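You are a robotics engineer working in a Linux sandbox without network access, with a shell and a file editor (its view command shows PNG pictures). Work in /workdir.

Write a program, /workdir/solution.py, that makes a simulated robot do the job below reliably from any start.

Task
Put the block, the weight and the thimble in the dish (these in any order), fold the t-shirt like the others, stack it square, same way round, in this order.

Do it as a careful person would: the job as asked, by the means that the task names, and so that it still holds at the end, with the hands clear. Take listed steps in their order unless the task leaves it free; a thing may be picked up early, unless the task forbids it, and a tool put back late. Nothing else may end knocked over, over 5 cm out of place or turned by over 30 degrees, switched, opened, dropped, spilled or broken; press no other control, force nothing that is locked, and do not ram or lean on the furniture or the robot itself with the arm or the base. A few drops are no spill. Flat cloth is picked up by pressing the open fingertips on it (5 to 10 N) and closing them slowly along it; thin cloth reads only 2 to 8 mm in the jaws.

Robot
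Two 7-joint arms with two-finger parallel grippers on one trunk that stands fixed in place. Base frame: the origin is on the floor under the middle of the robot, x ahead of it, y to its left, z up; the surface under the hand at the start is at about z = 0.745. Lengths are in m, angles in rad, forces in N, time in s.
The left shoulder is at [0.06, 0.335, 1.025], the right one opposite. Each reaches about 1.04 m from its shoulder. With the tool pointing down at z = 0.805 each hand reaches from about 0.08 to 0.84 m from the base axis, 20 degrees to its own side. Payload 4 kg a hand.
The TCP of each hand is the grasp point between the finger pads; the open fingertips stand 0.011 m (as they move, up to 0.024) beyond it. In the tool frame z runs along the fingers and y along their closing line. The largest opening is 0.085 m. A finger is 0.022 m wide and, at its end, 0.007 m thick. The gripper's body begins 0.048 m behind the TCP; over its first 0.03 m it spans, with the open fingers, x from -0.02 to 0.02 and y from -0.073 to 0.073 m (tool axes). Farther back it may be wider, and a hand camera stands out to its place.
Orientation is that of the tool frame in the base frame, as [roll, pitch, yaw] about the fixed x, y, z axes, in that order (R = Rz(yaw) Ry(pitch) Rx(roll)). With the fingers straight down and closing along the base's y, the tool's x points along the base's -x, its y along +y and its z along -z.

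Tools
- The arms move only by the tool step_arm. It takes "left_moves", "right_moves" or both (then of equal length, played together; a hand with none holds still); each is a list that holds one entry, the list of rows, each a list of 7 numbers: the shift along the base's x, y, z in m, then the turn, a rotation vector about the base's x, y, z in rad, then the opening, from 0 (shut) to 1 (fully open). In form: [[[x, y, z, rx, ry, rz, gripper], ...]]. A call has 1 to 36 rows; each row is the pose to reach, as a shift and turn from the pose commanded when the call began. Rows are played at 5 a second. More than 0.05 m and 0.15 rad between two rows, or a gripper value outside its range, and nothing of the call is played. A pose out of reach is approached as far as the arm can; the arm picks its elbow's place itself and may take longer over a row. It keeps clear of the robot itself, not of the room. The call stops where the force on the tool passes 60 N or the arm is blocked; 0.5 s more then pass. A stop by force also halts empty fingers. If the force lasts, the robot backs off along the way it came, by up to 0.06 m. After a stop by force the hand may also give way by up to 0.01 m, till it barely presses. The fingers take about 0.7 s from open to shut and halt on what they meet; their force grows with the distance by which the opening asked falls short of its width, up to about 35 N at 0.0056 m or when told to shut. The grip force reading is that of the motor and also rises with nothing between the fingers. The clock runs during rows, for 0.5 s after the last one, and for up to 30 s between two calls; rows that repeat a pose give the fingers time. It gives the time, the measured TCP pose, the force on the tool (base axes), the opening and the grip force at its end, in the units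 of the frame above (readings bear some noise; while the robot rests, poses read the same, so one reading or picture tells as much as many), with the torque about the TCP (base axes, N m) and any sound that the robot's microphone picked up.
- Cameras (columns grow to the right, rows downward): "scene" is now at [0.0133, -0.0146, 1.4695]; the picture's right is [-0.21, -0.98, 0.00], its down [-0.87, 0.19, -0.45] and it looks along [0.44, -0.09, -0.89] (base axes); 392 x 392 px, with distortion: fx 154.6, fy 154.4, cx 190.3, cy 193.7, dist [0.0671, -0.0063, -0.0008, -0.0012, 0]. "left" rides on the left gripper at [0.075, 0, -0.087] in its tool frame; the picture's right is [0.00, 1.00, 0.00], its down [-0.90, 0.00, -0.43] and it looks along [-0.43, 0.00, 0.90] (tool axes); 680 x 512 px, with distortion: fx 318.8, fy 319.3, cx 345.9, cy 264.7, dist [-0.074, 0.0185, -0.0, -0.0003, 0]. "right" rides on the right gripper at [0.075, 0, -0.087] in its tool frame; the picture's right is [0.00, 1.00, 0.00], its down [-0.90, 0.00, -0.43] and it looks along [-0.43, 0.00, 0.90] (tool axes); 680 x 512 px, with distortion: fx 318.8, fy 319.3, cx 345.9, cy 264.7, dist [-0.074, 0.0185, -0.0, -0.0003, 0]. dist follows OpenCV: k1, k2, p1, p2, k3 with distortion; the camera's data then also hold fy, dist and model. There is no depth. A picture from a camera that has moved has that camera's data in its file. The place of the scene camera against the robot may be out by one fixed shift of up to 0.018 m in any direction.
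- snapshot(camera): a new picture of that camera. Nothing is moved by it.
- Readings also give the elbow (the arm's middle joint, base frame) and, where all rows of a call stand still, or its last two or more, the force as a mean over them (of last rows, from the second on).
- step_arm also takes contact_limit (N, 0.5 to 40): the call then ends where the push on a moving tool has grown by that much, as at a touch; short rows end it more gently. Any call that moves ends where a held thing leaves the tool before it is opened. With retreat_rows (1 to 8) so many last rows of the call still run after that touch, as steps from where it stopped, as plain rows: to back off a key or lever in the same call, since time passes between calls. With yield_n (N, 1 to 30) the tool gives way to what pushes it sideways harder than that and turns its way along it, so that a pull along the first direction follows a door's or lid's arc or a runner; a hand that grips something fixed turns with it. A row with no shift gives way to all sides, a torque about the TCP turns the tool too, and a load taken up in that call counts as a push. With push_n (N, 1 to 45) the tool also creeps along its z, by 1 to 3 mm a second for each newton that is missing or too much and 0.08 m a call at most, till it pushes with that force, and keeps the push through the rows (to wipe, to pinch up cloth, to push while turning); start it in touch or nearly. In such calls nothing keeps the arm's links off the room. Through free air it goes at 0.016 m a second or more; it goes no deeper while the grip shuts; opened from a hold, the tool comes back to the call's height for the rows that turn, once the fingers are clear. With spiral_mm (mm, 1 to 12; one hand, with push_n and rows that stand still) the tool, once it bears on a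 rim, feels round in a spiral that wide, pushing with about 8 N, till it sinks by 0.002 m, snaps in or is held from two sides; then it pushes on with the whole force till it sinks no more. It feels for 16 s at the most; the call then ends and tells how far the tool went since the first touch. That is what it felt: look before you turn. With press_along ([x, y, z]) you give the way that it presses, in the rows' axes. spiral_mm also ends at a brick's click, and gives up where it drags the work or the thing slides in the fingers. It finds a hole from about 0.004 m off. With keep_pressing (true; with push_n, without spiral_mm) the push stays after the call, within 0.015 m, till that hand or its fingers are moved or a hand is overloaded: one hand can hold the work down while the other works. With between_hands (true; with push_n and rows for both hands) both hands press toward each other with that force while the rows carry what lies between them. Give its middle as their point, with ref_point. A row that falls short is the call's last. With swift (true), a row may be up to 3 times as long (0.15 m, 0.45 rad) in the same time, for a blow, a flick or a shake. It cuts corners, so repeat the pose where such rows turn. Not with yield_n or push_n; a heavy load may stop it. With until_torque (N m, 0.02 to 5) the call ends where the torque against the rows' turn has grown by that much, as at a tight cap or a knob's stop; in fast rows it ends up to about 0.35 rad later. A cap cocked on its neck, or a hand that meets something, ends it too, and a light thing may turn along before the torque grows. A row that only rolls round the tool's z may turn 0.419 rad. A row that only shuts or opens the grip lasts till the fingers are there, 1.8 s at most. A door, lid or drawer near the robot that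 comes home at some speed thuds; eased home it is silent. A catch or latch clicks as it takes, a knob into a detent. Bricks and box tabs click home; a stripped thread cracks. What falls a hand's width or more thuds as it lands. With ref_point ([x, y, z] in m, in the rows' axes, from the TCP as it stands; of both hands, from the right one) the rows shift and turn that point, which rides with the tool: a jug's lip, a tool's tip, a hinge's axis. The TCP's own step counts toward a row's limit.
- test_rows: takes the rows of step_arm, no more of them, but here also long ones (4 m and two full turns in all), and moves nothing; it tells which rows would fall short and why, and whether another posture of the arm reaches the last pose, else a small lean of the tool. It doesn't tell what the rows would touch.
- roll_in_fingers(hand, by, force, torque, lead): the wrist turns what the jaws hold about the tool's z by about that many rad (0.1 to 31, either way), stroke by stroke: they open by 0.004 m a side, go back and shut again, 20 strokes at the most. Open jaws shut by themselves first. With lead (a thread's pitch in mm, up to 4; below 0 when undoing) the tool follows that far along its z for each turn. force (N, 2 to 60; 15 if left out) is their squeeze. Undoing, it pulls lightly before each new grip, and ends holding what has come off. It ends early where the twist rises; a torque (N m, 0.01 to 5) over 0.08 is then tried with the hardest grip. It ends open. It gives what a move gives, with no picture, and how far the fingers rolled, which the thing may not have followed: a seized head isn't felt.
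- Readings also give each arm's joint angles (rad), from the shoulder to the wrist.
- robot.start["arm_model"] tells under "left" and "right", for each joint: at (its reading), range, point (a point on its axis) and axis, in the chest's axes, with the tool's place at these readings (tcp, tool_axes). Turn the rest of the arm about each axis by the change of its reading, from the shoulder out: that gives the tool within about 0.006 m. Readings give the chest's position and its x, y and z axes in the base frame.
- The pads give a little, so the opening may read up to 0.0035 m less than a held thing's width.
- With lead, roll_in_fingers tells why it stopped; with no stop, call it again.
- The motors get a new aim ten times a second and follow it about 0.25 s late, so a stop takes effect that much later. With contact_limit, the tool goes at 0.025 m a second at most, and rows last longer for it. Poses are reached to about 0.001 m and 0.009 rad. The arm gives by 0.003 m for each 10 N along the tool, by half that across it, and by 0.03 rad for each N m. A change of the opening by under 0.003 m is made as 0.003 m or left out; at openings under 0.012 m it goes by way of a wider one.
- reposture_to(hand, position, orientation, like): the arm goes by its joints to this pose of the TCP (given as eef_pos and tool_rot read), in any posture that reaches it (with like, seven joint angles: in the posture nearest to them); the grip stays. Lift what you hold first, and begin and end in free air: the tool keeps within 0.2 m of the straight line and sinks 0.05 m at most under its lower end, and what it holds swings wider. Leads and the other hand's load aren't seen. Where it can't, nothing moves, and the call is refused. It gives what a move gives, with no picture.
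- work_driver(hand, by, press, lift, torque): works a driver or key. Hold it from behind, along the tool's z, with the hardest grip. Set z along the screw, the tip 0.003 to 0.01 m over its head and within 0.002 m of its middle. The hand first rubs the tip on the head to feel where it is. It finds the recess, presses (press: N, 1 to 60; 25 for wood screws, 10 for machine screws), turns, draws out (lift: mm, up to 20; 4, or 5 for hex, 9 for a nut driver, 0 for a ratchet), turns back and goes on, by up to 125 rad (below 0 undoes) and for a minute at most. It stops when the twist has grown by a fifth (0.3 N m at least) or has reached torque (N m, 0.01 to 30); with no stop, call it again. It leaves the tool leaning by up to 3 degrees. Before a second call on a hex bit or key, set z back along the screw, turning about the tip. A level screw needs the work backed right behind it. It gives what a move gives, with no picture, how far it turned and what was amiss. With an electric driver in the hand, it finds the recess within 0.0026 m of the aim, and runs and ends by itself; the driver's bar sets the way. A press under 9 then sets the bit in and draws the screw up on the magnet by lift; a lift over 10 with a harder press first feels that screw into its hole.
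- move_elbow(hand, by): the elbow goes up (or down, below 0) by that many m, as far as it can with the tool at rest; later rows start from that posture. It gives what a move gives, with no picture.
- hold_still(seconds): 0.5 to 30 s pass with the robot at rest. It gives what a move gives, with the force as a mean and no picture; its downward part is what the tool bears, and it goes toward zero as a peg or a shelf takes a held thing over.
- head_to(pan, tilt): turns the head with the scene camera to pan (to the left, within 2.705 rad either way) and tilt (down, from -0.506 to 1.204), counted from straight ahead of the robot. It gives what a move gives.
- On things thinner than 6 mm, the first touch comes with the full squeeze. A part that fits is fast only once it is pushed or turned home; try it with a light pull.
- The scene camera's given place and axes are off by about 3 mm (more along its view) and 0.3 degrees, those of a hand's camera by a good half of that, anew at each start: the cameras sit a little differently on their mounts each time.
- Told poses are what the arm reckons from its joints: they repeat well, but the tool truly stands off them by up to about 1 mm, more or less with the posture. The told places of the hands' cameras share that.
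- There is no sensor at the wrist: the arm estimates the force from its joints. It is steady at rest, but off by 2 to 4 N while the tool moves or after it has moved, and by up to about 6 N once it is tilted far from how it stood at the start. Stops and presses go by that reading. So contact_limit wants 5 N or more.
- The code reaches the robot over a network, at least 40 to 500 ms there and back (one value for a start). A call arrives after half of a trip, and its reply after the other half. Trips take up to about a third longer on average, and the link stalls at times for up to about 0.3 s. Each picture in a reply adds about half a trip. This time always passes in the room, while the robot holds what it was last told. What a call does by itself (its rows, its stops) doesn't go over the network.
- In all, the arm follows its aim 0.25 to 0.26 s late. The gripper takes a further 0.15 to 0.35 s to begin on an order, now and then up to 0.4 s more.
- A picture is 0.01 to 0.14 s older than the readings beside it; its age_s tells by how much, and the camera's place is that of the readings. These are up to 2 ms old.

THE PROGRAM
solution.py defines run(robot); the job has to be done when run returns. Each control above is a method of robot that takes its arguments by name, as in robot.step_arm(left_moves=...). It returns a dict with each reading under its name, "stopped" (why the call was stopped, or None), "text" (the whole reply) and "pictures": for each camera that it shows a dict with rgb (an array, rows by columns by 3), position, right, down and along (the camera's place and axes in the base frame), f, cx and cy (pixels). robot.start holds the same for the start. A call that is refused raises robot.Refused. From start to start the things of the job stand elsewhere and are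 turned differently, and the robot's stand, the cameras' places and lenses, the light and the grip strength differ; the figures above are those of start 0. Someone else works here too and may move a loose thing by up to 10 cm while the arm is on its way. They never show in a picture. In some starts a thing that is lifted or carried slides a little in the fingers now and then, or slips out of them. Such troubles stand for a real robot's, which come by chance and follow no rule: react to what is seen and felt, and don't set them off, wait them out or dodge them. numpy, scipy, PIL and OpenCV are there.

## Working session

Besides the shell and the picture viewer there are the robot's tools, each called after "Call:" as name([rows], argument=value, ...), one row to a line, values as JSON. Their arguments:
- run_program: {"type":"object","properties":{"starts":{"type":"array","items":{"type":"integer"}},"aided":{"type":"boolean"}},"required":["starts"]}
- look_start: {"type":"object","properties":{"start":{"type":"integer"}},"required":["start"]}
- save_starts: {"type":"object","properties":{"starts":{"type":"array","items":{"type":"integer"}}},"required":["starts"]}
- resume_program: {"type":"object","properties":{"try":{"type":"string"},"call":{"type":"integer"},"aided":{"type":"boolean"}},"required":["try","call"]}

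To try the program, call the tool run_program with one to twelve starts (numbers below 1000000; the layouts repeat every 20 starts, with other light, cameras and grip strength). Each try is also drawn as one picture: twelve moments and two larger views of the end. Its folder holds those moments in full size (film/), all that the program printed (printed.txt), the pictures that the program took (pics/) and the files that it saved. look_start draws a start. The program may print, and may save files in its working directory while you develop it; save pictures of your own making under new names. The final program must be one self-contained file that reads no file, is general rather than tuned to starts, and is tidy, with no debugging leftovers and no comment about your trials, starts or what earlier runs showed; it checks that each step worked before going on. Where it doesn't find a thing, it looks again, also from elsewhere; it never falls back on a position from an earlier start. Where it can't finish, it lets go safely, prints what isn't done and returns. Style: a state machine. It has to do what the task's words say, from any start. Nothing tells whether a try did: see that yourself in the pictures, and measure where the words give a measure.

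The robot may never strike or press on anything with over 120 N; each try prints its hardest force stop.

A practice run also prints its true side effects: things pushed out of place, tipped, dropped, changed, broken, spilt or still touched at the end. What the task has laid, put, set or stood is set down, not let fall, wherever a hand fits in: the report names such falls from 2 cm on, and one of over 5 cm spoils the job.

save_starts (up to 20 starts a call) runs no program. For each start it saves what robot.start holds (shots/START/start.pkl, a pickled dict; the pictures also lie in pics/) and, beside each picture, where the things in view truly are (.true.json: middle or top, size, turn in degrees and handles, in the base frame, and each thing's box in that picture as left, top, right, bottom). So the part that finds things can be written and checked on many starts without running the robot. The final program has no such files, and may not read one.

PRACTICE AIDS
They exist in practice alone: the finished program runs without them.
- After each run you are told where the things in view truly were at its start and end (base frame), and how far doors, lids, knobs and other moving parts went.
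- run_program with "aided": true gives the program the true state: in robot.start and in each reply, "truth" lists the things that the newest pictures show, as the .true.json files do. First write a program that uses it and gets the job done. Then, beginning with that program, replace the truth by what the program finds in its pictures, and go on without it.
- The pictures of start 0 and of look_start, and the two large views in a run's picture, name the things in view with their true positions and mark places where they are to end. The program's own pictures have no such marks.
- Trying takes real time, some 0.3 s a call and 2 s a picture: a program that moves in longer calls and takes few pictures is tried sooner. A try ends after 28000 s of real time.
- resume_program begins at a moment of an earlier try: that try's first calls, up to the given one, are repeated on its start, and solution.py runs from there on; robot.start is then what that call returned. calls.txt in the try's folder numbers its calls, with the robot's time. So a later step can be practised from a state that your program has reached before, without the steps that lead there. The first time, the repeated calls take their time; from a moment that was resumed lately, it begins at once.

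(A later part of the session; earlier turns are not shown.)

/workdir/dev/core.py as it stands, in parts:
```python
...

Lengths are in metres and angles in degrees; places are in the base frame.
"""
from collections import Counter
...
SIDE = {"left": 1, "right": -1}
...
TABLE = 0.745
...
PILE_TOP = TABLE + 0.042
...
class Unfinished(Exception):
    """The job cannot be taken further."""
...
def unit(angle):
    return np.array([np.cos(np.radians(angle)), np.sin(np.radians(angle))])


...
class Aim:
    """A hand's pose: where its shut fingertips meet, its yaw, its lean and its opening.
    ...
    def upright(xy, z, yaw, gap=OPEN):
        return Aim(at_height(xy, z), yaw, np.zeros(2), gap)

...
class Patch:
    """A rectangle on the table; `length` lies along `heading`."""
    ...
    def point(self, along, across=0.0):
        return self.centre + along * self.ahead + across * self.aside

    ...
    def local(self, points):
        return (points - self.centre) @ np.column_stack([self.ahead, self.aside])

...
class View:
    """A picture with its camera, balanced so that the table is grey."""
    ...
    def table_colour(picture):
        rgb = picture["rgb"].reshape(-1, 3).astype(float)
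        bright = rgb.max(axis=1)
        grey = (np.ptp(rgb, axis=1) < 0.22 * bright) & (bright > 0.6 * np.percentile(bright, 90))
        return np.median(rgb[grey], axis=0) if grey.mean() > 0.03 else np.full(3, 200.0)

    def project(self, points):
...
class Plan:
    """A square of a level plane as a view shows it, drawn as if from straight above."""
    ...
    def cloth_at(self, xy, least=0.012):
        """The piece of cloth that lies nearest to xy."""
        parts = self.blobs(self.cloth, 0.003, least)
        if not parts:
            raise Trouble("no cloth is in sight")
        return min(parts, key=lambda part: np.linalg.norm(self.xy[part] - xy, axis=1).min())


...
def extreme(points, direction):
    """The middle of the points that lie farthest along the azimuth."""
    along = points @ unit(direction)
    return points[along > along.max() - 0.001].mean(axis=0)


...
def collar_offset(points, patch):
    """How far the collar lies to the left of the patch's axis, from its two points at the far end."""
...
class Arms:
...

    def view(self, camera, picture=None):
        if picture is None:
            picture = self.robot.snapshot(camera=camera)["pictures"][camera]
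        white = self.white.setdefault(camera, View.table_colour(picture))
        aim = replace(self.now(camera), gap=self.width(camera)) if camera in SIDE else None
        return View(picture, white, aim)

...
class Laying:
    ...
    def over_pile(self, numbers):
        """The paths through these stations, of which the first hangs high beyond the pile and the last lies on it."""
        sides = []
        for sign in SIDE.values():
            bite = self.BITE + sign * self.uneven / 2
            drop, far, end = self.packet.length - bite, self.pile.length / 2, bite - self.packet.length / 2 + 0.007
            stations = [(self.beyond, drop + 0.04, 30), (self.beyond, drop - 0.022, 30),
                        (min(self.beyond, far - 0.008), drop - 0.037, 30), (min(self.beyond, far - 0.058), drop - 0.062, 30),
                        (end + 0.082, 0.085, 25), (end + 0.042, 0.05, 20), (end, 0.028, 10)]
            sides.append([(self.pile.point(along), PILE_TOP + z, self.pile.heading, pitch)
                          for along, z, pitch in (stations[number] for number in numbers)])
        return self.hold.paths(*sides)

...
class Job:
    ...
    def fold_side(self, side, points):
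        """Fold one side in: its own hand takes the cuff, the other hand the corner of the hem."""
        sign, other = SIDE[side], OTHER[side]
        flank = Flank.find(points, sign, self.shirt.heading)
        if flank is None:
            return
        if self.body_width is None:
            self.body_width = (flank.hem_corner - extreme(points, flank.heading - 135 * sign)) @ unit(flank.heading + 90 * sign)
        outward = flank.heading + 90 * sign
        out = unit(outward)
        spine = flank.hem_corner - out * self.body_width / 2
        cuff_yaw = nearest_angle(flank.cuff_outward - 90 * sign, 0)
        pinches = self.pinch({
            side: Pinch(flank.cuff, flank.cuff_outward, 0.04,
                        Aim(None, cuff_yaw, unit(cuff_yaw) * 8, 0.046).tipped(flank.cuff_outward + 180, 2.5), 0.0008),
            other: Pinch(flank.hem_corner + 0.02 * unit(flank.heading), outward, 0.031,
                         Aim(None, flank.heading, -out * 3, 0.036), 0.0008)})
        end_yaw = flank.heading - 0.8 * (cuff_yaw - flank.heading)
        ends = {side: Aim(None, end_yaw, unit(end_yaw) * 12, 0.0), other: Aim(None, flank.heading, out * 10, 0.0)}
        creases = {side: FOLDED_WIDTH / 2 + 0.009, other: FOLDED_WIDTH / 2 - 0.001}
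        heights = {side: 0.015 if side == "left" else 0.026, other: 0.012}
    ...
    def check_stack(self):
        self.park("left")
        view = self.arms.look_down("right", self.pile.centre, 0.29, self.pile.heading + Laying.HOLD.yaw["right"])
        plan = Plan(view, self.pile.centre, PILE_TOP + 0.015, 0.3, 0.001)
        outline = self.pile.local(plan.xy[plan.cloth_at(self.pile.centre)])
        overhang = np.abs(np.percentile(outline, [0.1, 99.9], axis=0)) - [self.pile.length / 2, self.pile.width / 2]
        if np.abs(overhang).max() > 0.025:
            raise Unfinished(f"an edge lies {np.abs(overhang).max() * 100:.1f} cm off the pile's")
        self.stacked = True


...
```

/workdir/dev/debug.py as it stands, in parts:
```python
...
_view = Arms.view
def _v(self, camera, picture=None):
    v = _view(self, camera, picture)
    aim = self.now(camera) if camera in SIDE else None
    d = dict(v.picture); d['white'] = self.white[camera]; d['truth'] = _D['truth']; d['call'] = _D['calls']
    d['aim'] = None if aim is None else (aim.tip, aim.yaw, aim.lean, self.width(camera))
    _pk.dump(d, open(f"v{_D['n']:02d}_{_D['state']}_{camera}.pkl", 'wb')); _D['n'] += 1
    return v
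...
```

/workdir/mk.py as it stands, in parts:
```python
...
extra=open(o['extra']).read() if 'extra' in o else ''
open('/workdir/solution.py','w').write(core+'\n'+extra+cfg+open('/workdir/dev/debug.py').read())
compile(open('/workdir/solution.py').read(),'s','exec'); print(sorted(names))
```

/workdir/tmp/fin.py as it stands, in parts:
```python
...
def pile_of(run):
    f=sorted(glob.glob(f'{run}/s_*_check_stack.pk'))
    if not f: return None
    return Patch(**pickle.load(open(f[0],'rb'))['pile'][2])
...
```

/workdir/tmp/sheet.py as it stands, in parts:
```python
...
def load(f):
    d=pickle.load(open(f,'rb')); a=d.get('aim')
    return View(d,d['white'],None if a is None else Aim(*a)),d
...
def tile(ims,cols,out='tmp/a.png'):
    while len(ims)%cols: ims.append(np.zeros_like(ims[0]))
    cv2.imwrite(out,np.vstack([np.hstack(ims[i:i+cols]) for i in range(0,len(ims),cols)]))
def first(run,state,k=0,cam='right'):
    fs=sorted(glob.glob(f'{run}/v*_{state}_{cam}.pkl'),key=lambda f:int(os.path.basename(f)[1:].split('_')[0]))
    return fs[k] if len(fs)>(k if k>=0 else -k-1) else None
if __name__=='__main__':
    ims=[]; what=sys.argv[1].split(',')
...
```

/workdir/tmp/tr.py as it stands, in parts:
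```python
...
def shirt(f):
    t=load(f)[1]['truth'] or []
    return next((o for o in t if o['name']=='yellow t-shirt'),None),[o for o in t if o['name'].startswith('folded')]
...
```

View /workdir/tmp/a.png

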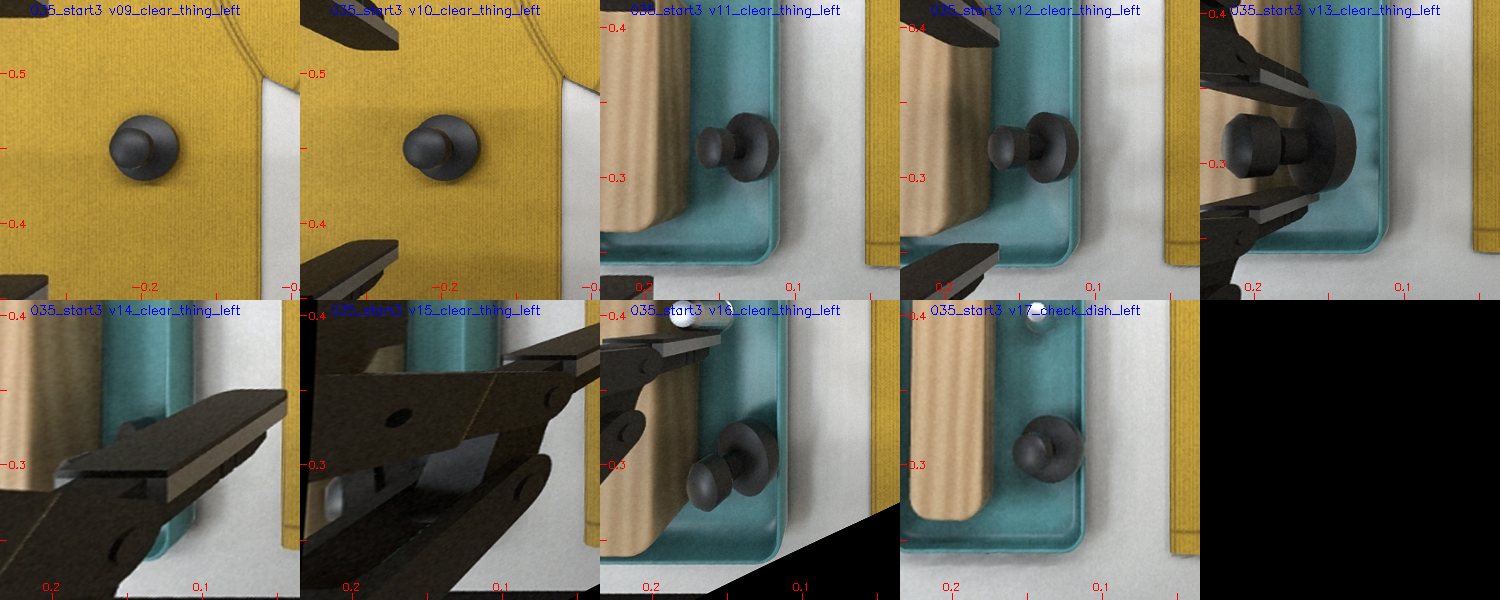

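```bash
cd /workdir; awk 'length>120{print FILENAME":"NR": "length": "$0}' dev/core.py; python -m pyflakes dev/core.py 2>&1 | head; python - <<'E'
import re,ast
s=open('/workdir/dev/core.py').read()
t=ast.parse(s)
names=[n.name for n in ast.walk(t) if isinstance(n,(ast.FunctionDef,ast.ClassDef))]+[x.id for n in t.body if isinstance(n,ast.Assign) for tt in n.targets for x in ast.walk(tt) if isinstance(x,ast.Name)]
for n in sorted(set(names)):
    if len(re.findall(r'\b'+n+r'\b',s))<2: print('unused',n)
E
grep -n "#" dev/core.py | grep -v "# --" ; ls runs/034_start48/pics | head -5; ls runs/034_start48/pics | tail -3; cat runs/034_start48/pics/$(ls runs/034_start48/pics | grep json | tail -1) | head -c 900
```

```text
dev/core.py:714: 125:                         (min(self.beyond, far - 0.008), drop - 0.037, 30), (min(self.beyond, far - 0.058), drop - 0.062, 30),
dev/core.py:1086: 128:             self.body_width = (flank.hem_corner - extreme(points, flank.heading - 135 * sign)) @ unit(flank.heading + 90 * sign)
dev/core.py:1136: 122:             starts = {hand: Aim.upright(self.shirt.point(along, 0.0), TABLE - 0.007, self.shirt.heading + 90 * SIDE[hand])
python3.13: No module named pyflakes
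23:WRIST_NEAR, WRIST_FAR = 0.285, 0.718     # comfortable distances of a wrist from its shoulder
24:SHOULDER_ROOM = 0.21                     # and from the other one, seen from above
35:CLEAR = TABLE + 0.11                     # fingertips at this height pass over everything
654:    bite: float              # how far in from the edge the inner finger stands
656:    thinnest: float          # the least that the jaws read with all layers between them
674:    SHUT = replace(HOLD, half_span=0.058)        # the leaning fingers creep inward as they pinch
681:        self.uneven = 0.005          # how much more of the cloth the leaning left hand bites off than the right
1054:        # The inner finger stays on its spot while the outer one scoops up the edge.
1105:            # A path close to a triangle leaves the flap hanging slack, so the shirt stays put.
1140:            self.park("right")           # its forearm stands over the left wrist
1195:        # Lifting back toward the robot drags the collar within reach.
000_left.json
000_left.png
000_right.json
000_right.png
000_scene.json
151_left.png
157_right.json
157_right.png
{"position": [0.464, -0.6877, 1.1462], "right": [-0.9937, -0.112, -0.0083], "down": [-0.1046, 0.8963, 0.4309], "along": [-0.0409, 0.4291, -0.9024], "f": 318.8, "cx": 345.9, "cy": 264.7, "fy": 319.3, "dist": [-0.074, 0.0185, -0.0, -0.0003, 0], "model": "radial", "age_s": 0.031}
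```

```bash
cd /workdir; python - <<'E'
s=open('dev/core.py').read()
def rep(a,b):
    global s
    assert s.count(a)==1,(s.count(a),a)
    s=s.replace(a,b)
rep('''Lengths are in metres and angles in degrees; places are in the base frame.
"""''','''The job is a state machine (class Job):
    survey -> seek_dish -> clear_thing (once a thing) -> check_dish -> fold_left -> shift_shirt
    -> fold_right -> fold_half -> turn_packet -> ease_pile -> stack -> leave_packet -> check_stack

Lengths are in metres and angles in degrees; places are in the base frame.
"""''')
rep('''                        (min(self.beyond, far - 0.008), drop - 0.037, 30), (min(self.beyond, far - 0.058), drop - 0.062, 30),
''','''                        (min(self.beyond, far - 0.008), drop - 0.037, 30),
                        (min(self.beyond, far - 0.058), drop - 0.062, 30),
''')
rep('''        if self.body_width is None:
            self.body_width = (flank.hem_corner - extreme(points, flank.heading - 135 * sign)) @ unit(flank.heading + 90 * sign)
        outward = flank.heading + 90 * sign
        out = unit(outward)
''','''        outward = flank.heading + 90 * sign
        out = unit(outward)
        if self.body_width is None:
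            self.body_width = (flank.hem_corner - extreme(points, flank.heading - 135 * sign)) @ out
''')
rep('''            starts = {hand: Aim.upright(self.shirt.point(along, 0.0), TABLE - 0.007, self.shirt.heading + 90 * SIDE[hand])
''','''            starts = {hand: Aim.upright(self.shirt.point(along), TABLE - 0.007, self.shirt.heading + 90 * SIDE[hand])
''')
rep('''    def view(self, camera, picture=None):
        if picture is None:
            picture = self.robot.snapshot(camera=camera)["pictures"][camera]
''','''    def view(self, camera):
        picture = self.robot.snapshot(camera=camera)["pictures"][camera]
''')
rep('''        outline = self.pile.local(plan.xy[plan.cloth_at(self.pile.centre)])
        overhang = np.abs(np.percentile(outline, [0.1, 99.9], axis=0)) - [self.pile.length / 2, self.pile.width / 2]
        if np.abs(overhang).max() > 0.025:
            raise Unfinished(f"an edge lies {np.abs(overhang).max() * 100:.1f} cm off the pile's")
        self.stacked = True
''','''        points = plan.xy[plan.cloth_at(self.pile.centre)]
        edges = np.abs(np.percentile(self.pile.local(points), [0.1, 99.9], axis=0))
        overhang = np.abs(edges - [self.pile.length / 2, self.pile.width / 2]).max()
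        stray = abs(collar_offset(points, self.pile) or 0.0)
        if max(overhang, stray) > 0.025:
            raise Unfinished(f"its edges lie up to {overhang * 100:.1f} cm and its collar {stray * 100:.1f} cm off")
        self.stacked = True
        print("Done: the things are in the dish and the t-shirt is folded and stacked.")
''')
rep('''f"its edges lie up to''','''f"the edges lie up to''')
rep(''' cm and its collar {stray''',''' cm and the collar {stray''')
open('dev/core.py','w').write(s)
d=open('dev/debug.py').read()
d=d.replace("def _v(self, camera, picture=None):\n    v = _view(self, camera, picture)","def _v(self, camera):\n    v = _view(self, camera)")
open('dev/debug.py','w').write(d)
E
awk 'length>120{print FILENAME":"NR": "length": "$0}' dev/core.py
cat > tmp/chk.py <<'E'
import sys; sys.path.insert(0,'/workdir/tmp')
from fin import *
for run in sys.argv[1:]:
    p=pile_of(run); f=first(run,'check_stack',-1)
    if not f: continue
    v,d=load(f); s=next(o for o in d['truth'] if o['name']=='yellow t-shirt')
    plan=Plan(v,p.centre,PILE_TOP+0.015,0.3,0.001); pts=plan.xy[plan.cloth_at(p.centre)]
    e=np.abs(np.percentile(p.local(pts),[0.1,99.9],axis=0))-[p.length/2,p.width/2]
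    print(run[5:],np.round(e.ravel()*1000),collar_offset(pts,p),np.round(p.local(np.array(s['neck'][:2]))*1000))
E
python tmp/chk.py runs/033_* runs/034_*
```

```text
033_start14 [-2. 18.  9. 13.] -0.014 [107. -18.]
033_start16 [-1. 16. 13.  3.] -0.014 [114. -16.]
033_start17 [ 7. 11.  9. -1.] -0.003 [113.  -6.]
033_start19 [-6. 17. 14.  1.] -0.016 [115. -19.]
033_start2 [-1. 13.  8. -0.] -0.001 [109.  -6.]
033_start3 [ 1. 14. 10. -0.] -0.008 [107. -10.]
033_start5 [-5. 11. 12.  4.] 0.002 [114.   1.]
033_start6 [ 4. 22. 15.  1.] -0.018 [111. -20.]
034_start40 [-5. 11. 14.  1.] -0.006 [115.  -1.]
034_start44 [-1.  4. 12.  2.] 0.005 [113.   8.]
034_start47 [-1.  3.  7.  3.] -0.003 [116.  -0.]
034_start48 [ 8. -0.  9.  8.] 0.026 [103.  27.]
034_start49 [ 1. -1. 11. -0.] 0.011 [111.  10.]
034_start51 [ 1.  1. 14.  1.] 0.015 [110.  18.]
034_start52 [-0. 13.  7. -5.] -0.008 [107.  -7.]
034_start53 [3. 2. 9. 3.] -0.002 [112.   1.]
034_start55 [-4.  5.  9.  3.] 0.0 [115.   1.]
034_start58 [ 6.  6.  9. -3.] 0.003 [110.  11.]
034_start61 [ 6. -1.  7. -5.] -0.009 [107.  -8.]
034_start90 [ 4.  2. 14.  3.] 0.003 [116.   7.]
```

```bash
cd /workdir; cat > tmp/q.py <<'E'
import sys; sys.path.insert(0,'/workdir/tmp')
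from fin import *
for run in ('runs/034_start44','runs/034_start53'):
  for st,k in (('stack',0),('check_stack',-1)):
    v,d=load(first(run,st,k))
    for o in d['truth']:
        if 't-shirt' in o['name'] and (st!='stack' or o['name'][0]=='y'): print(st,o)
E
python tmp/q.py
```

```text
stack {'name': 'yellow t-shirt', 'centre': [0.505, -0.067, 0.757], 'corners': [[0.391, 0.0, 0.762], [0.404, -0.156, 0.768], [0.609, -0.145, 0.757], [0.592, 0.018, 0.765]], 'top_z': 0.78, 'own_corners': [[0.393, -0.054, 0.75], [0.395, -0.092, 0.75], [0.485, -0.001, 0.751], [0.48, -0.12, 0.755]], 'lies_open': 0.25, 'neck': [0.395, -0.068, 0.747]}
check_stack {'name': 'yellow t-shirt', 'centre': [0.498, -0.409, 0.8], 'corners': [[0.39, -0.349, 0.807], [0.422, -0.506, 0.806], [0.621, -0.483, 0.804], [0.595, -0.315, 0.802]], 'top_z': 0.823, 'own_corners': [[0.585, -0.346, 0.793], [0.607, -0.419, 0.797], [0.547, -0.351, 0.805], [0.532, -0.453, 0.798]], 'lies_open': 0.26, 'neck': [0.613, -0.383, 0.789]}
check_stack {'name': 'folded yellow t-shirt', 'centre': [0.504, -0.412, 0.776], 'size': [0.189, 0.229, 0.021], 'yaw': -81.0, 'tilt': 0, 'foot_top_z': [0.766, 0.787]}
check_stack {'name': 'folded yellow t-shirt', 'centre': [0.516, -0.4, 0.755], 'size': [0.189, 0.229, 0.021], 'yaw': -84.0, 'tilt': 0, 'foot_top_z': [0.743, 0.767]}
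stack {'name': 'yellow t-shirt', 'centre': [0.5, -0.071, 0.757], 'corners': [[0.397, 0.018, 0.752], [0.39, -0.152, 0.75], [0.6, -0.155, 0.766], [0.59, 0.016, 0.772]], 'top_z': 0.781, 'own_corners': [[0.402, -0.055, 0.749], [0.4, -0.091, 0.752], [0.461, -0.056, 0.757], [0.472, -0.129, 0.755]], 'lies_open': 0.27, 'neck': [0.387, -0.07, 0.747]}
check_stack {'name': 'yellow t-shirt', 'centre': [0.391, -0.442, 0.8], 'corners': [[0.291, -0.36, 0.808], [0.296, -0.528, 0.81], [0.505, -0.53, 0.793], [0.497, -0.349, 0.792]], 'top_z': 0.823, 'own_corners': [[0.479, -0.402, 0.793], [0.489, -0.479, 0.794], [0.446, -0.426, 0.802], [0.429, -0.496, 0.796]], 'lies_open': 0.27, 'neck': [0.508, -0.44, 0.788]}
check_stack {'name': 'folded yellow t-shirt', 'centre': [0.402, -0.447, 0.776], 'size': [0.189, 0.229, 0.021], 'yaw': -89.0, 'tilt': 0, 'foot_top_z': [0.766, 0.787]}
check_stack {'name': 'folded yellow t-shirt', 'centre': [0.412, -0.443, 0.755], 'size': [0.189, 0.229, 0.021], 'yaw': -92.0, 'tilt': 0, 'foot_top_z': [0.743, 0.767]}
```

```bash
cd /workdir; sed -i 's|bite - self.packet.length / 2 + 0.007|bite - self.packet.length / 2 + 0.005|' dev/core.py; cp dev/core.py solution.py; cp dev/core.py dev/core_036.py; python -c "import solution"
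```

```text
(no output)
```

Call:
run_program(starts=[1001,1002,1003,1005,1006,1007,1008,1010,1014,1016,1017,1019])

```text
start 1001: the program ran to its end; ended at 256 s after 127 calls; force stops 0; side effects: none; picture: runs/036_start1001/film.png
truly, at the start (base frame, m): block middle [0.327, -0.217, 0.766], turned -87.0 degrees; dish top [0.347, 0.073, 0.749], turned -90.0 degrees; weight middle [0.457, -0.307, 0.765], turned 90.0 degrees; thimble middle [0.437, -0.127, 0.761], turned 90.0 degrees; yellow t-shirt middle [0.468, -0.217, 0.747], its own corners (two of the hem, then the upper outer ends) [[0.237, -0.383, 0.747], [0.237, -0.05, 0.747], [0.583, 0.036, 0.748], [0.583, -0.469, 0.748]], the middle of its top edge [0.671, -0.217, 0.747], 100% lying open; dish middle [0.347, 0.073, 0.755], turned -90.0 degrees; folded yellow t-shirt middle [0.392, -0.597, 0.776], turned -80.0 degrees; folded yellow t-shirt middle [0.403, -0.585, 0.755], turned -83.0 degrees
truly, at the end (base frame, m): block middle [0.343, 0.091, 0.766], turned 178.0 degrees; dish top [0.347, 0.073, 0.749], turned -90.0 degrees; weight middle [0.308, 0.047, 0.767], turned 91.0 degrees; yellow t-shirt middle [0.389, -0.599, 0.8], its own corners (two of the hem, then the upper outer ends) [[0.477, -0.529, 0.792], [0.503, -0.616, 0.794], [0.424, -0.542, 0.806], [0.434, -0.607, 0.798]], the middle of its top edge [0.501, -0.589, 0.791], 26% lying open; folded yellow t-shirt middle [0.392, -0.597, 0.776], turned -80.0 degrees; folded yellow t-shirt middle [0.403, -0.585, 0.755], turned -83.0 degrees; dish middle [0.347, 0.073, 0.755], turned -90.0 degrees
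Done: the things are in the dish and the t-shirt is folded and stacked.

start 1002: the program ran to its end; ended at 231 s after 123 calls; force stops 0; side effects: none; picture: runs/036_start1002/film.png
truly, at the start (base frame, m): block middle [0.327, -0.067, 0.766], turned -87.0 degrees; dish top [0.347, 0.223, 0.749], turned -90.0 degrees; weight middle [0.457, -0.157, 0.765], turned 90.0 degrees; thimble middle [0.438, 0.023, 0.761], turned 101.0 degrees; yellow t-shirt middle [0.468, -0.067, 0.747], its own corners (two of the hem, then the upper outer ends) [[0.237, -0.234, 0.747], [0.237, 0.099, 0.747], [0.583, 0.185, 0.748], [0.583, -0.319, 0.748]], the middle of its top edge [0.671, -0.067, 0.747], 100% lying open; dish middle [0.347, 0.223, 0.755], turned -90.0 degrees; folded yellow t-shirt middle [0.36, -0.462, 0.776], turned -93.0 degrees; folded yellow t-shirt middle [0.37, -0.461, 0.755], turned -95.0 degrees
truly, at the end (base frame, m): block middle [0.342, 0.243, 0.766], turned 180.0 degrees; dish top [0.347, 0.223, 0.749], turned -90.0 degrees; weight middle [0.308, 0.193, 0.767], turned 90.0 degrees; yellow t-shirt middle [0.356, -0.46, 0.799], its own corners (two of the hem, then the upper outer ends) [[0.46, -0.411, 0.792], [0.454, -0.505, 0.796], [0.393, -0.402, 0.802], [0.391, -0.506, 0.797]], the middle of its top edge [0.471, -0.467, 0.788], 27% lying open; folded yellow t-shirt middle [0.36, -0.462, 0.776], turned -93.0 degrees; folded yellow t-shirt middle [0.37, -0.461, 0.755], turned -95.0 degrees; dish middle [0.347, 0.223, 0.755], turned -90.0 degrees
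Done: the things are in the dish and the t-shirt is folded and stacked.

start 1003: the program ran to its end; ended at 244 s after 123 calls; force stops 0; side effects: none; picture: runs/036_start1003/film.png
truly, at the start (base frame, m): block middle [0.327, -0.117, 0.766], turned -87.0 degrees; dish top [0.347, 0.173, 0.749], turned -90.0 degrees; weight middle [0.449, -0.206, 0.765], turned 87.0 degrees; thimble middle [0.437, -0.027, 0.761], turned 90.0 degrees; yellow t-shirt middle [0.468, -0.117, 0.747], its own corners (two of the hem, then the upper outer ends) [[0.237, -0.283, 0.747], [0.237, 0.05, 0.747], [0.583, 0.136, 0.748], [0.583, -0.369, 0.748]], the middle of its top edge [0.671, -0.117, 0.747], 100% lying open; dish middle [0.347, 0.173, 0.755], turned -90.0 degrees; folded yellow t-shirt middle [0.428, -0.522, 0.776], turned -64.0 degrees; folded yellow t-shirt middle [0.435, -0.517, 0.755], turned -66.0 degrees
truly, at the end (base frame, m): block middle [0.34, 0.195, 0.766], turned 180.0 degrees; dish top [0.347, 0.173, 0.749], turned -90.0 degrees; weight middle [0.307, 0.143, 0.767], turned 87.0 degrees; thimble middle [0.393, 0.141, 0.761], turned 90.0 degrees; yellow t-shirt middle [0.425, -0.523, 0.8], its own corners (two of the hem, then the upper outer ends) [[0.507, -0.442, 0.794], [0.543, -0.521, 0.797], [0.435, -0.453, 0.803], [0.471, -0.559, 0.796]], the middle of its top edge [0.52, -0.467, 0.794], 27% lying open; folded yellow t-shirt middle [0.428, -0.522, 0.776], turned -64.0 degrees; folded yellow t-shirt middle [0.435, -0.517, 0.755], turned -66.0 degrees; dish middle [0.347, 0.173, 0.755], turned -90.0 degrees
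Done: the things are in the dish and the t-shirt is folded and stacked.

start 1005: the program ran to its end; ended at 244 s after 116 calls; force stops 0; side effects: none; picture: runs/036_start1005/film.png
truly, at the start (base frame, m): block middle [0.427, -0.067, 0.766], turned -87.0 degrees; dish top [0.447, 0.223, 0.749], turned -90.0 degrees; weight middle [0.557, -0.157, 0.765], turned 90.0 degrees; thimble middle [0.537, 0.023, 0.761], turned 90.0 degrees; yellow t-shirt middle [0.568, -0.067, 0.747], its own corners (two of the hem, then the upper outer ends) [[0.337, -0.234, 0.747], [0.337, 0.099, 0.747], [0.683, 0.185, 0.748], [0.683, -0.319, 0.748]], the middle of its top edge [0.771, -0.067, 0.747], 100% lying open; folded yellow t-shirt middle [0.489, -0.449, 0.776], turned -65.0 degrees; folded yellow t-shirt middle [0.496, -0.443, 0.755], turned -68.0 degrees; dish middle [0.447, 0.223, 0.755], turned -90.0 degrees
truly, at the end (base frame, m): block middle [0.451, 0.244, 0.766], turned 0.0 degrees; dish top [0.447, 0.223, 0.749], turned -90.0 degrees; weight middle [0.408, 0.194, 0.767], turned 90.0 degrees; thimble middle [0.498, 0.192, 0.761], turned 90.0 degrees; yellow t-shirt middle [0.486, -0.449, 0.799], its own corners (two of the hem, then the upper outer ends) [[0.565, -0.377, 0.796], [0.601, -0.439, 0.798], [0.497, -0.386, 0.8], [0.535, -0.484, 0.799]], the middle of its top edge [0.59, -0.408, 0.797], 27% lying open; folded yellow t-shirt middle [0.489, -0.449, 0.776], turned -65.0 degrees; folded yellow t-shirt middle [0.496, -0.443, 0.755], turned -68.0 degrees; dish middle [0.447, 0.223, 0.755], turned -90.0 degrees
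Done: the things are in the dish and the t-shirt is folded and stacked.

start 1006: the program ran to its end; ended at 263 s after 123 calls; force stops 0; side effects: none; picture: runs/036_start1006/film.png
truly, at the start (base frame, m): block middle [0.332, -0.069, 0.766], turned -92.0 degrees; dish top [0.347, 0.223, 0.749], turned -90.0 degrees; weight middle [0.457, -0.157, 0.765], turned 90.0 degrees; thimble middle [0.437, 0.023, 0.761], turned 90.0 degrees; yellow t-shirt middle [0.468, -0.067, 0.747], its own corners (two of the hem, then the upper outer ends) [[0.237, -0.234, 0.747], [0.237, 0.099, 0.747], [0.583, 0.185, 0.748], [0.583, -0.319, 0.748]], the middle of its top edge [0.671, -0.067, 0.747], 100% lying open; dish middle [0.347, 0.223, 0.755], turned -90.0 degrees; folded yellow t-shirt middle [0.34, -0.43, 0.776], turned -91.0 degrees; folded yellow t-shirt middle [0.35, -0.429, 0.755], turned -94.0 degrees
truly, at the end (base frame, m): block middle [0.341, 0.244, 0.766], turned -180.0 degrees; dish top [0.347, 0.223, 0.749], turned -90.0 degrees; weight middle [0.309, 0.195, 0.767], turned 90.0 degrees; thimble middle [0.393, 0.19, 0.761], turned 90.0 degrees; yellow t-shirt middle [0.338, -0.428, 0.799], its own corners (two of the hem, then the upper outer ends) [[0.439, -0.371, 0.795], [0.436, -0.485, 0.791], [0.385, -0.375, 0.8], [0.38, -0.456, 0.796]], the middle of its top edge [0.453, -0.428, 0.787], 28% lying open; folded yellow t-shirt middle [0.34, -0.43, 0.776], turned -91.0 degrees; folded yellow t-shirt middle [0.35, -0.429, 0.755], turned -94.0 degrees; dish middle [0.347, 0.223, 0.755], turned -90.0 degrees
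Done: the things are in the dish and the t-shirt is folded and stacked.

start 1007: the program ran to its end; ended at 298 s after 126 calls; force stops 0; side effects: none; picture: runs/036_start1007/film.png
truly, at the start (base frame, m): block middle [0.377, -0.167, 0.766], turned -87.0 degrees; dish top [0.397, 0.123, 0.749], turned -90.0 degrees; weight middle [0.51, -0.258, 0.765], turned 89.0 degrees; thimble middle [0.487, -0.077, 0.761], turned 90.0 degrees; yellow t-shirt middle [0.518, -0.167, 0.747], its own corners (two of the hem, then the upper outer ends) [[0.287, -0.333, 0.747], [0.287, 0.0, 0.747], [0.633, 0.086, 0.748], [0.633, -0.419, 0.748]], the middle of its top edge [0.721, -0.167, 0.747], 100% lying open; dish middle [0.397, 0.123, 0.755], turned -90.0 degrees; folded yellow t-shirt middle [0.502, -0.568, 0.776], turned -102.0 degrees; folded yellow t-shirt middle [0.511, -0.569, 0.755], turned -105.0 degrees
truly, at the end (base frame, m): block middle [0.393, 0.145, 0.766], turned 180.0 degrees; dish top [0.397, 0.123, 0.749], turned -90.0 degrees; weight middle [0.358, 0.1, 0.767], turned 89.0 degrees; thimble middle [0.446, 0.092, 0.761], turned 90.0 degrees; yellow t-shirt middle [0.5, -0.565, 0.801], its own corners (two of the hem, then the upper outer ends) [[0.61, -0.541, 0.795], [0.589, -0.625, 0.797], [0.559, -0.525, 0.802], [0.525, -0.6, 0.801]], the middle of its top edge [0.608, -0.585, 0.789], 26% lying open; folded yellow t-shirt middle [0.501, -0.568, 0.776], turned -102.0 degrees; folded yellow t-shirt middle [0.511, -0.569, 0.755], turned -105.0 degrees; dish middle [0.397, 0.123, 0.755], turned -90.0 degrees
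Done: the things are in the dish and the t-shirt is folded and stacked.

start 1008: the program ran to its end; ended at 254 s after 126 calls; force stops 0; side effects: none; picture: runs/036_start1008/film.png
truly, at the start (base frame, m): block middle [0.427, -0.217, 0.766], turned -87.0 degrees; dish top [0.447, 0.073, 0.749], turned -90.0 degrees; weight middle [0.549, -0.308, 0.765], turned 91.0 degrees; thimble middle [0.537, -0.127, 0.761], turned 90.0 degrees; yellow t-shirt middle [0.568, -0.217, 0.747], its own corners (two of the hem, then the upper outer ends) [[0.337, -0.384, 0.747], [0.337, -0.051, 0.747], [0.683, 0.035, 0.748], [0.683, -0.469, 0.748]], the middle of its top edge [0.771, -0.217, 0.747], 100% lying open; folded yellow t-shirt middle [0.458, -0.605, 0.776], turned -84.0 degrees; dish middle [0.447, 0.073, 0.755], turned -90.0 degrees; folded yellow t-shirt middle [0.47, -0.596, 0.755], turned -86.0 degrees
truly, at the end (base frame, m): block middle [0.442, 0.096, 0.766], turned 179.0 degrees; dish top [0.447, 0.073, 0.749], turned -90.0 degrees; weight middle [0.407, 0.048, 0.767], turned 93.0 degrees; yellow t-shirt middle [0.453, -0.605, 0.8], its own corners (two of the hem, then the upper outer ends) [[0.535, -0.558, 0.796], [0.557, -0.637, 0.792], [0.501, -0.553, 0.8], [0.506, -0.63, 0.795]], the middle of its top edge [0.572, -0.6, 0.788], 27% lying open; folded yellow t-shirt middle [0.458, -0.605, 0.776], turned -84.0 degrees; folded yellow t-shirt middle [0.47, -0.596, 0.755], turned -86.0 degrees; dish middle [0.447, 0.073, 0.755], turned -90.0 degrees
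Done: the things are in the dish and the t-shirt is folded and stacked.

start 1010: the program ran to its end; ended at 329 s after 137 calls; force stops 0; side effects: none; picture: runs/036_start1010/film.png
truly, at the start (base frame, m): block middle [0.477, -0.167, 0.766], turned -87.0 degrees; dish top [0.497, 0.123, 0.749], turned -90.0 degrees; weight middle [0.607, -0.257, 0.765], turned 90.0 degrees; thimble middle [0.587, -0.077, 0.761], turned 90.0 degrees; yellow t-shirt middle [0.618, -0.167, 0.747], its own corners (two of the hem, then the upper outer ends) [[0.387, -0.333, 0.747], [0.387, 0.0, 0.747], [0.733, 0.086, 0.748], [0.733, -0.419, 0.748]], the middle of its top edge [0.821, -0.167, 0.747], 100% lying open; dish middle [0.497, 0.123, 0.755], turned -90.0 degrees; folded yellow t-shirt middle [0.595, -0.56, 0.776], turned -108.0 degrees; folded yellow t-shirt middle [0.604, -0.558, 0.755], turned -111.0 degrees
truly, at the end (base frame, m): block middle [0.493, 0.148, 0.766], turned -179.0 degrees; dish top [0.497, 0.124, 0.749], turned -90.0 degrees; weight middle [0.457, 0.098, 0.767], turned 88.0 degrees; thimble middle [0.545, 0.09, 0.761], turned 90.0 degrees; yellow t-shirt middle [0.59, -0.527, 0.8], its own corners (two of the hem, then the upper outer ends) [[0.692, -0.48, 0.797], [0.698, -0.568, 0.795], [0.635, -0.466, 0.805], [0.617, -0.581, 0.799]], the middle of its top edge [0.702, -0.515, 0.791], 27% lying open; folded yellow t-shirt middle [0.597, -0.531, 0.776], turned -90.0 degrees; folded yellow t-shirt middle [0.607, -0.53, 0.755], turned -94.0 degrees; dish middle [0.497, 0.124, 0.755], turned -90.0 degrees
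shift_shirt: a hand was stopped on its way
Done: the things are in the dish and the t-shirt is folded and stacked.

start 1014: the program ran to its end; ended at 282 s after 130 calls; force stops 0; side effects: none; picture: runs/036_start1014/film.png
truly, at the start (base frame, m): block middle [0.477, -0.167, 0.766], turned -87.0 degrees; dish top [0.497, 0.123, 0.749], turned -90.0 degrees; weight middle [0.61, -0.254, 0.765], turned 89.0 degrees; thimble middle [0.587, -0.077, 0.761], turned 90.0 degrees; yellow t-shirt middle [0.618, -0.167, 0.747], its own corners (two of the hem, then the upper outer ends) [[0.387, -0.333, 0.747], [0.387, 0.0, 0.747], [0.733, 0.086, 0.748], [0.733, -0.419, 0.748]], the middle of its top edge [0.821, -0.167, 0.747], 100% lying open; dish middle [0.497, 0.123, 0.755], turned -90.0 degrees; folded yellow t-shirt middle [0.581, -0.546, 0.776], turned -94.0 degrees; folded yellow t-shirt middle [0.591, -0.547, 0.755], turned -97.0 degrees
truly, at the end (base frame, m): block middle [0.493, 0.143, 0.766], turned 179.0 degrees; dish top [0.497, 0.123, 0.749], turned -90.0 degrees; weight middle [0.458, 0.099, 0.767], turned 89.0 degrees; yellow t-shirt middle [0.583, -0.538, 0.8], its own corners (two of the hem, then the upper outer ends) [[0.685, -0.498, 0.792], [0.684, -0.581, 0.796], [0.626, -0.477, 0.806], [0.619, -0.573, 0.795]], the middle of its top edge [0.696, -0.535, 0.787], 27% lying open; folded yellow t-shirt middle [0.581, -0.541, 0.776], turned -91.0 degrees; folded yellow t-shirt middle [0.591, -0.541, 0.755], turned -94.0 degrees; dish middle [0.497, 0.123, 0.755], turned -90.0 degrees
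Done: the things are in the dish and the t-shirt is folded and stacked.

start 1016: the program ran to its end; ended at 303 s after 136 calls; force stops 0; side effects: none; picture: runs/036_start1016/film.png
truly, at the start (base frame, m): block middle [0.477, -0.117, 0.766], turned -87.0 degrees; dish top [0.497, 0.173, 0.749], turned -90.0 degrees; weight middle [0.607, -0.207, 0.765], turned 90.0 degrees; thimble middle [0.587, -0.027, 0.761], turned 90.0 degrees; yellow t-shirt middle [0.618, -0.117, 0.747], its own corners (two of the hem, then the upper outer ends) [[0.387, -0.284, 0.747], [0.387, 0.049, 0.747], [0.733, 0.135, 0.748], [0.733, -0.369, 0.748]], the middle of its top edge [0.821, -0.117, 0.747], 100% lying open; dish middle [0.497, 0.173, 0.755], turned -90.0 degrees; folded yellow t-shirt middle [0.586, -0.51, 0.776], turned -92.0 degrees; folded yellow t-shirt middle [0.596, -0.509, 0.755], turned -95.0 degrees
truly, at the end (base frame, m): block middle [0.489, 0.194, 0.766], turned 180.0 degrees; dish top [0.497, 0.173, 0.749], turned -90.0 degrees; weight middle [0.459, 0.145, 0.767], turned 96.0 degrees; yellow t-shirt middle [0.587, -0.507, 0.801], its own corners (two of the hem, then the upper outer ends) [[0.686, -0.459, 0.793], [0.679, -0.56, 0.797], [0.627, -0.448, 0.803], [0.637, -0.534, 0.791]], the middle of its top edge [0.704, -0.516, 0.784], 27% lying open; folded yellow t-shirt middle [0.586, -0.51, 0.776], turned -92.0 degrees; folded yellow t-shirt middle [0.596, -0.509, 0.755], turned -95.0 degrees; dish middle [0.497, 0.173, 0.755], turned -90.0 degrees
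clear_thing: the weight slipped out of the fingers
Done: the things are in the dish and the t-shirt is folded and stacked.

start 1017: the program ran to its end; ended at 276 s after 124 calls; force stops 0; side effects: none; picture: runs/036_start1017/film.png
truly, at the start (base frame, m): block middle [0.327, -0.067, 0.766], turned -87.0 degrees; dish top [0.347, 0.223, 0.749], turned -90.0 degrees; weight middle [0.457, -0.157, 0.765], turned 90.0 degrees; thimble middle [0.437, 0.023, 0.761], turned 90.0 degrees; yellow t-shirt middle [0.468, -0.067, 0.747], its own corners (two of the hem, then the upper outer ends) [[0.237, -0.234, 0.747], [0.237, 0.099, 0.747], [0.583, 0.185, 0.748], [0.583, -0.319, 0.748]], the middle of its top edge [0.671, -0.067, 0.747], 100% lying open; dish middle [0.347, 0.223, 0.755], turned -90.0 degrees; folded yellow t-shirt middle [0.349, -0.457, 0.776], turned -92.0 degrees; folded yellow t-shirt middle [0.359, -0.456, 0.755], turned -95.0 degrees
truly, at the end (base frame, m): block middle [0.341, 0.245, 0.766], turned -180.0 degrees; dish top [0.347, 0.223, 0.749], turned -90.0 degrees; weight middle [0.308, 0.194, 0.767], turned 90.0 degrees; thimble middle [0.396, 0.192, 0.761], turned 91.0 degrees; yellow t-shirt middle [0.344, -0.454, 0.8], its own corners (two of the hem, then the upper outer ends) [[0.439, -0.408, 0.796], [0.441, -0.504, 0.796], [0.4, -0.402, 0.801], [0.39, -0.508, 0.806]], the middle of its top edge [0.461, -0.462, 0.787], 27% lying open; folded yellow t-shirt middle [0.349, -0.457, 0.776], turned -92.0 degrees; folded yellow t-shirt middle [0.359, -0.456, 0.755], turned -95.0 degrees; dish middle [0.347, 0.223, 0.755], turned -90.0 degrees
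Done: the things are in the dish and the t-shirt is folded and stacked.

start 1019: the program ran to its end; ended at 257 s after 123 calls; force stops 0; side effects: none; picture: runs/036_start1019/film.png
truly, at the start (base frame, m): block middle [0.371, -0.015, 0.766], turned -90.0 degrees; dish top [0.397, 0.273, 0.749], turned -90.0 degrees; weight middle [0.507, -0.107, 0.765], turned 90.0 degrees; thimble middle [0.487, 0.073, 0.761], turned 90.0 degrees; yellow t-shirt middle [0.518, -0.017, 0.747], its own corners (two of the hem, then the upper outer ends) [[0.287, -0.183, 0.747], [0.286, 0.15, 0.747], [0.633, 0.236, 0.748], [0.633, -0.269, 0.748]], the middle of its top edge [0.721, -0.017, 0.747], 100% lying open; dish middle [0.397, 0.273, 0.755], turned -90.0 degrees; folded yellow t-shirt middle [0.533, -0.417, 0.776], turned -72.0 degrees; folded yellow t-shirt middle [0.542, -0.407, 0.755], turned -75.0 degrees
truly, at the end (base frame, m): block middle [0.403, 0.294, 0.766], turned 0.0 degrees; dish top [0.397, 0.273, 0.749], turned -90.0 degrees; weight middle [0.358, 0.242, 0.767], turned 90.0 degrees; yellow t-shirt middle [0.529, -0.416, 0.8], its own corners (two of the hem, then the upper outer ends) [[0.613, -0.343, 0.794], [0.645, -0.426, 0.793], [0.555, -0.349, 0.808], [0.572, -0.457, 0.798]], the middle of its top edge [0.638, -0.385, 0.789], 27% lying open; folded yellow t-shirt middle [0.533, -0.417, 0.776], turned -72.0 degrees; folded yellow t-shirt middle [0.542, -0.407, 0.755], turned -75.0 degrees; dish middle [0.397, 0.273, 0.755], turned -90.0 degrees
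Done: the things are in the dish and the t-shirt is folded and stacked.
```

```bash
cd /workdir; cat > tmp/end.py <<'E'
import sys,json; sys.path.insert(0,'/workdir/tmp')
from sheet import *
from PIL import Image
# end.py batch start:x,y,yaw ... : last right picture in the true pile's axes with its true outline, and a 2.5 cm margin
def pic(f):
    d=json.load(open(f[:-3]+'json')); d['rgb']=np.array(Image.open(f).convert('RGB'))
    for k in ('position','right','down','along'): d[k]=np.array(d[k])
    return d
def pics(run,cam): return sorted(glob.glob(f'{run}/pics/*_{cam}.png'),key=lambda f:int(os.path.basename(f).split('_')[0]))
if __name__=='__main__':
  ims=[]
  for a in sys.argv[2:]:
    st,r=a.split(':'); x,y,yaw=map(float,r.split(',')); run=f'runs/{sys.argv[1]}_start{st}'
    p=Patch(np.array([x,y]),yaw+90,0.229,0.189); fs=pics(run,'right')
    v=View(pic(fs[-1]),View.table_colour(pic(fs[0])))
    reach,px,z=0.16,380,0.802
    s=np.linspace(reach,-reach,px); A,B=np.meshgrid(s,s,indexing='ij'); xy=p.centre+A[...,None]*p.ahead+B[...,None]*p.aside
    im=cv2.remap(np.clip(v.rgb*215,0,255).astype(np.uint8),v.project(np.dstack([xy,np.full(xy.shape[:2],z)])).astype(np.float32),None,cv2.INTER_CUBIC)[:,:,::-1].copy()
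    k=px/(2*reach)
    for m,c in ((0,(255,0,0)),(0.025,(0,0,255))):
        l,w=p.length/2+m,p.width/2+m
        cv2.rectangle(im,(int(px/2-w*k),int(px/2-l*k)),(int(px/2+w*k),int(px/2+l*k)),c,1)
    plan=Plan(v,p.centre,z,0.3,0.001); pts=plan.xy[plan.cloth_at(p.centre)]
    e=np.abs(np.percentile(p.local(pts),[0.1,99.9],axis=0))-[p.length/2,p.width/2]; co=collar_offset(pts,p)
    print(st,'near,right,far,left mm',np.round(e.ravel()*1000),'collar',co)
    cv2.putText(im,st,(10,14),0,0.5,(255,0,0)); ims.append(im)
  tile(ims,4)
E
python tmp/end.py 036 1001:.392,-.597,-80 1002:.36,-.462,-93 1003:.428,-.522,-64 1005:.489,-.449,-65 1006:.34,-.43,-91 1007:.501,-.568,-102 1008:.458,-.605,-84 1010:.597,-.531,-90 1014:.581,-.541,-91 1016:.586,-.51,-92 1017:.349,-.457,-92 1019:.533,-.417,-72; head -c 600 runs/036_start1010/calls.txt; grep -n -i "stop\|block\|short" runs/036_start1010/calls.txt | cut -c1-220 | head -30
```

```text
1001 near,right,far,left mm [-10.  -4.   4.  -6.] collar -0.014
1002 near,right,far,left mm [-12.  -5.   0.   5.] collar 0.001
1003 near,right,far,left mm [-5.  5. -2. -0.] collar 0.007
1005 near,right,far,left mm [-12.  -0.   5.  -2.] collar -0.006
1006 near,right,far,left mm [-12.  -4.   4.   6.] collar 0.002
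1007 near,right,far,left mm [-11.  -4.  -2.   5.] collar 0.005
1008 near,right,far,left mm [-8.  1.  4. -4.] collar -0.009
1010 near,right,far,left mm [-3. -5. -0.  3.] collar 0.018
1014 near,right,far,left mm [-12.   0.   7.  -2.] collar 0.001
1016 near,right,far,left mm [-7. -6. -1. -3.] collar -0.007
1017 near,right,far,left mm [-5. -5. -0. -4.] collar -0.006
1019 near,right,far,left mm [-4. -4. -2. -2.] collar -0.004
1 0.3 s snapshot
2 0.8 s snapshot
3 1.4 s snapshot
4 4.7 s step_arm
5 12.8 s step_arm
6 16.0 s step_arm
7 16.3 s snapshot
8 20.5 s step_arm
9 23.2 s step_arm
10 23.5 s snapshot
11 26.7 s step_arm
12 27.0 s snapshot
13 28.8 s step_arm
14 31.4 s step_arm
15 34.1 s step_arm
16 37.9 s step_arm
17 38.2 s snapshot
18 39.8 s step_arm
19 42.2 s step_arm
20 44.0 s step_arm
21 45.4 s step_arm
22 48.7 s step_arm
23 52.1 s step_arm
24 52.4 s snapshot
25 54.1 s step_arm
26 54.5 s snapshot
27 57.3 s step_arm
28 59.8 s step_arm
29 63.8 s step_arm
30 64.2 s snapshot
31 65.7 s step_arm
32 68.2 s step_arm
33 69
```

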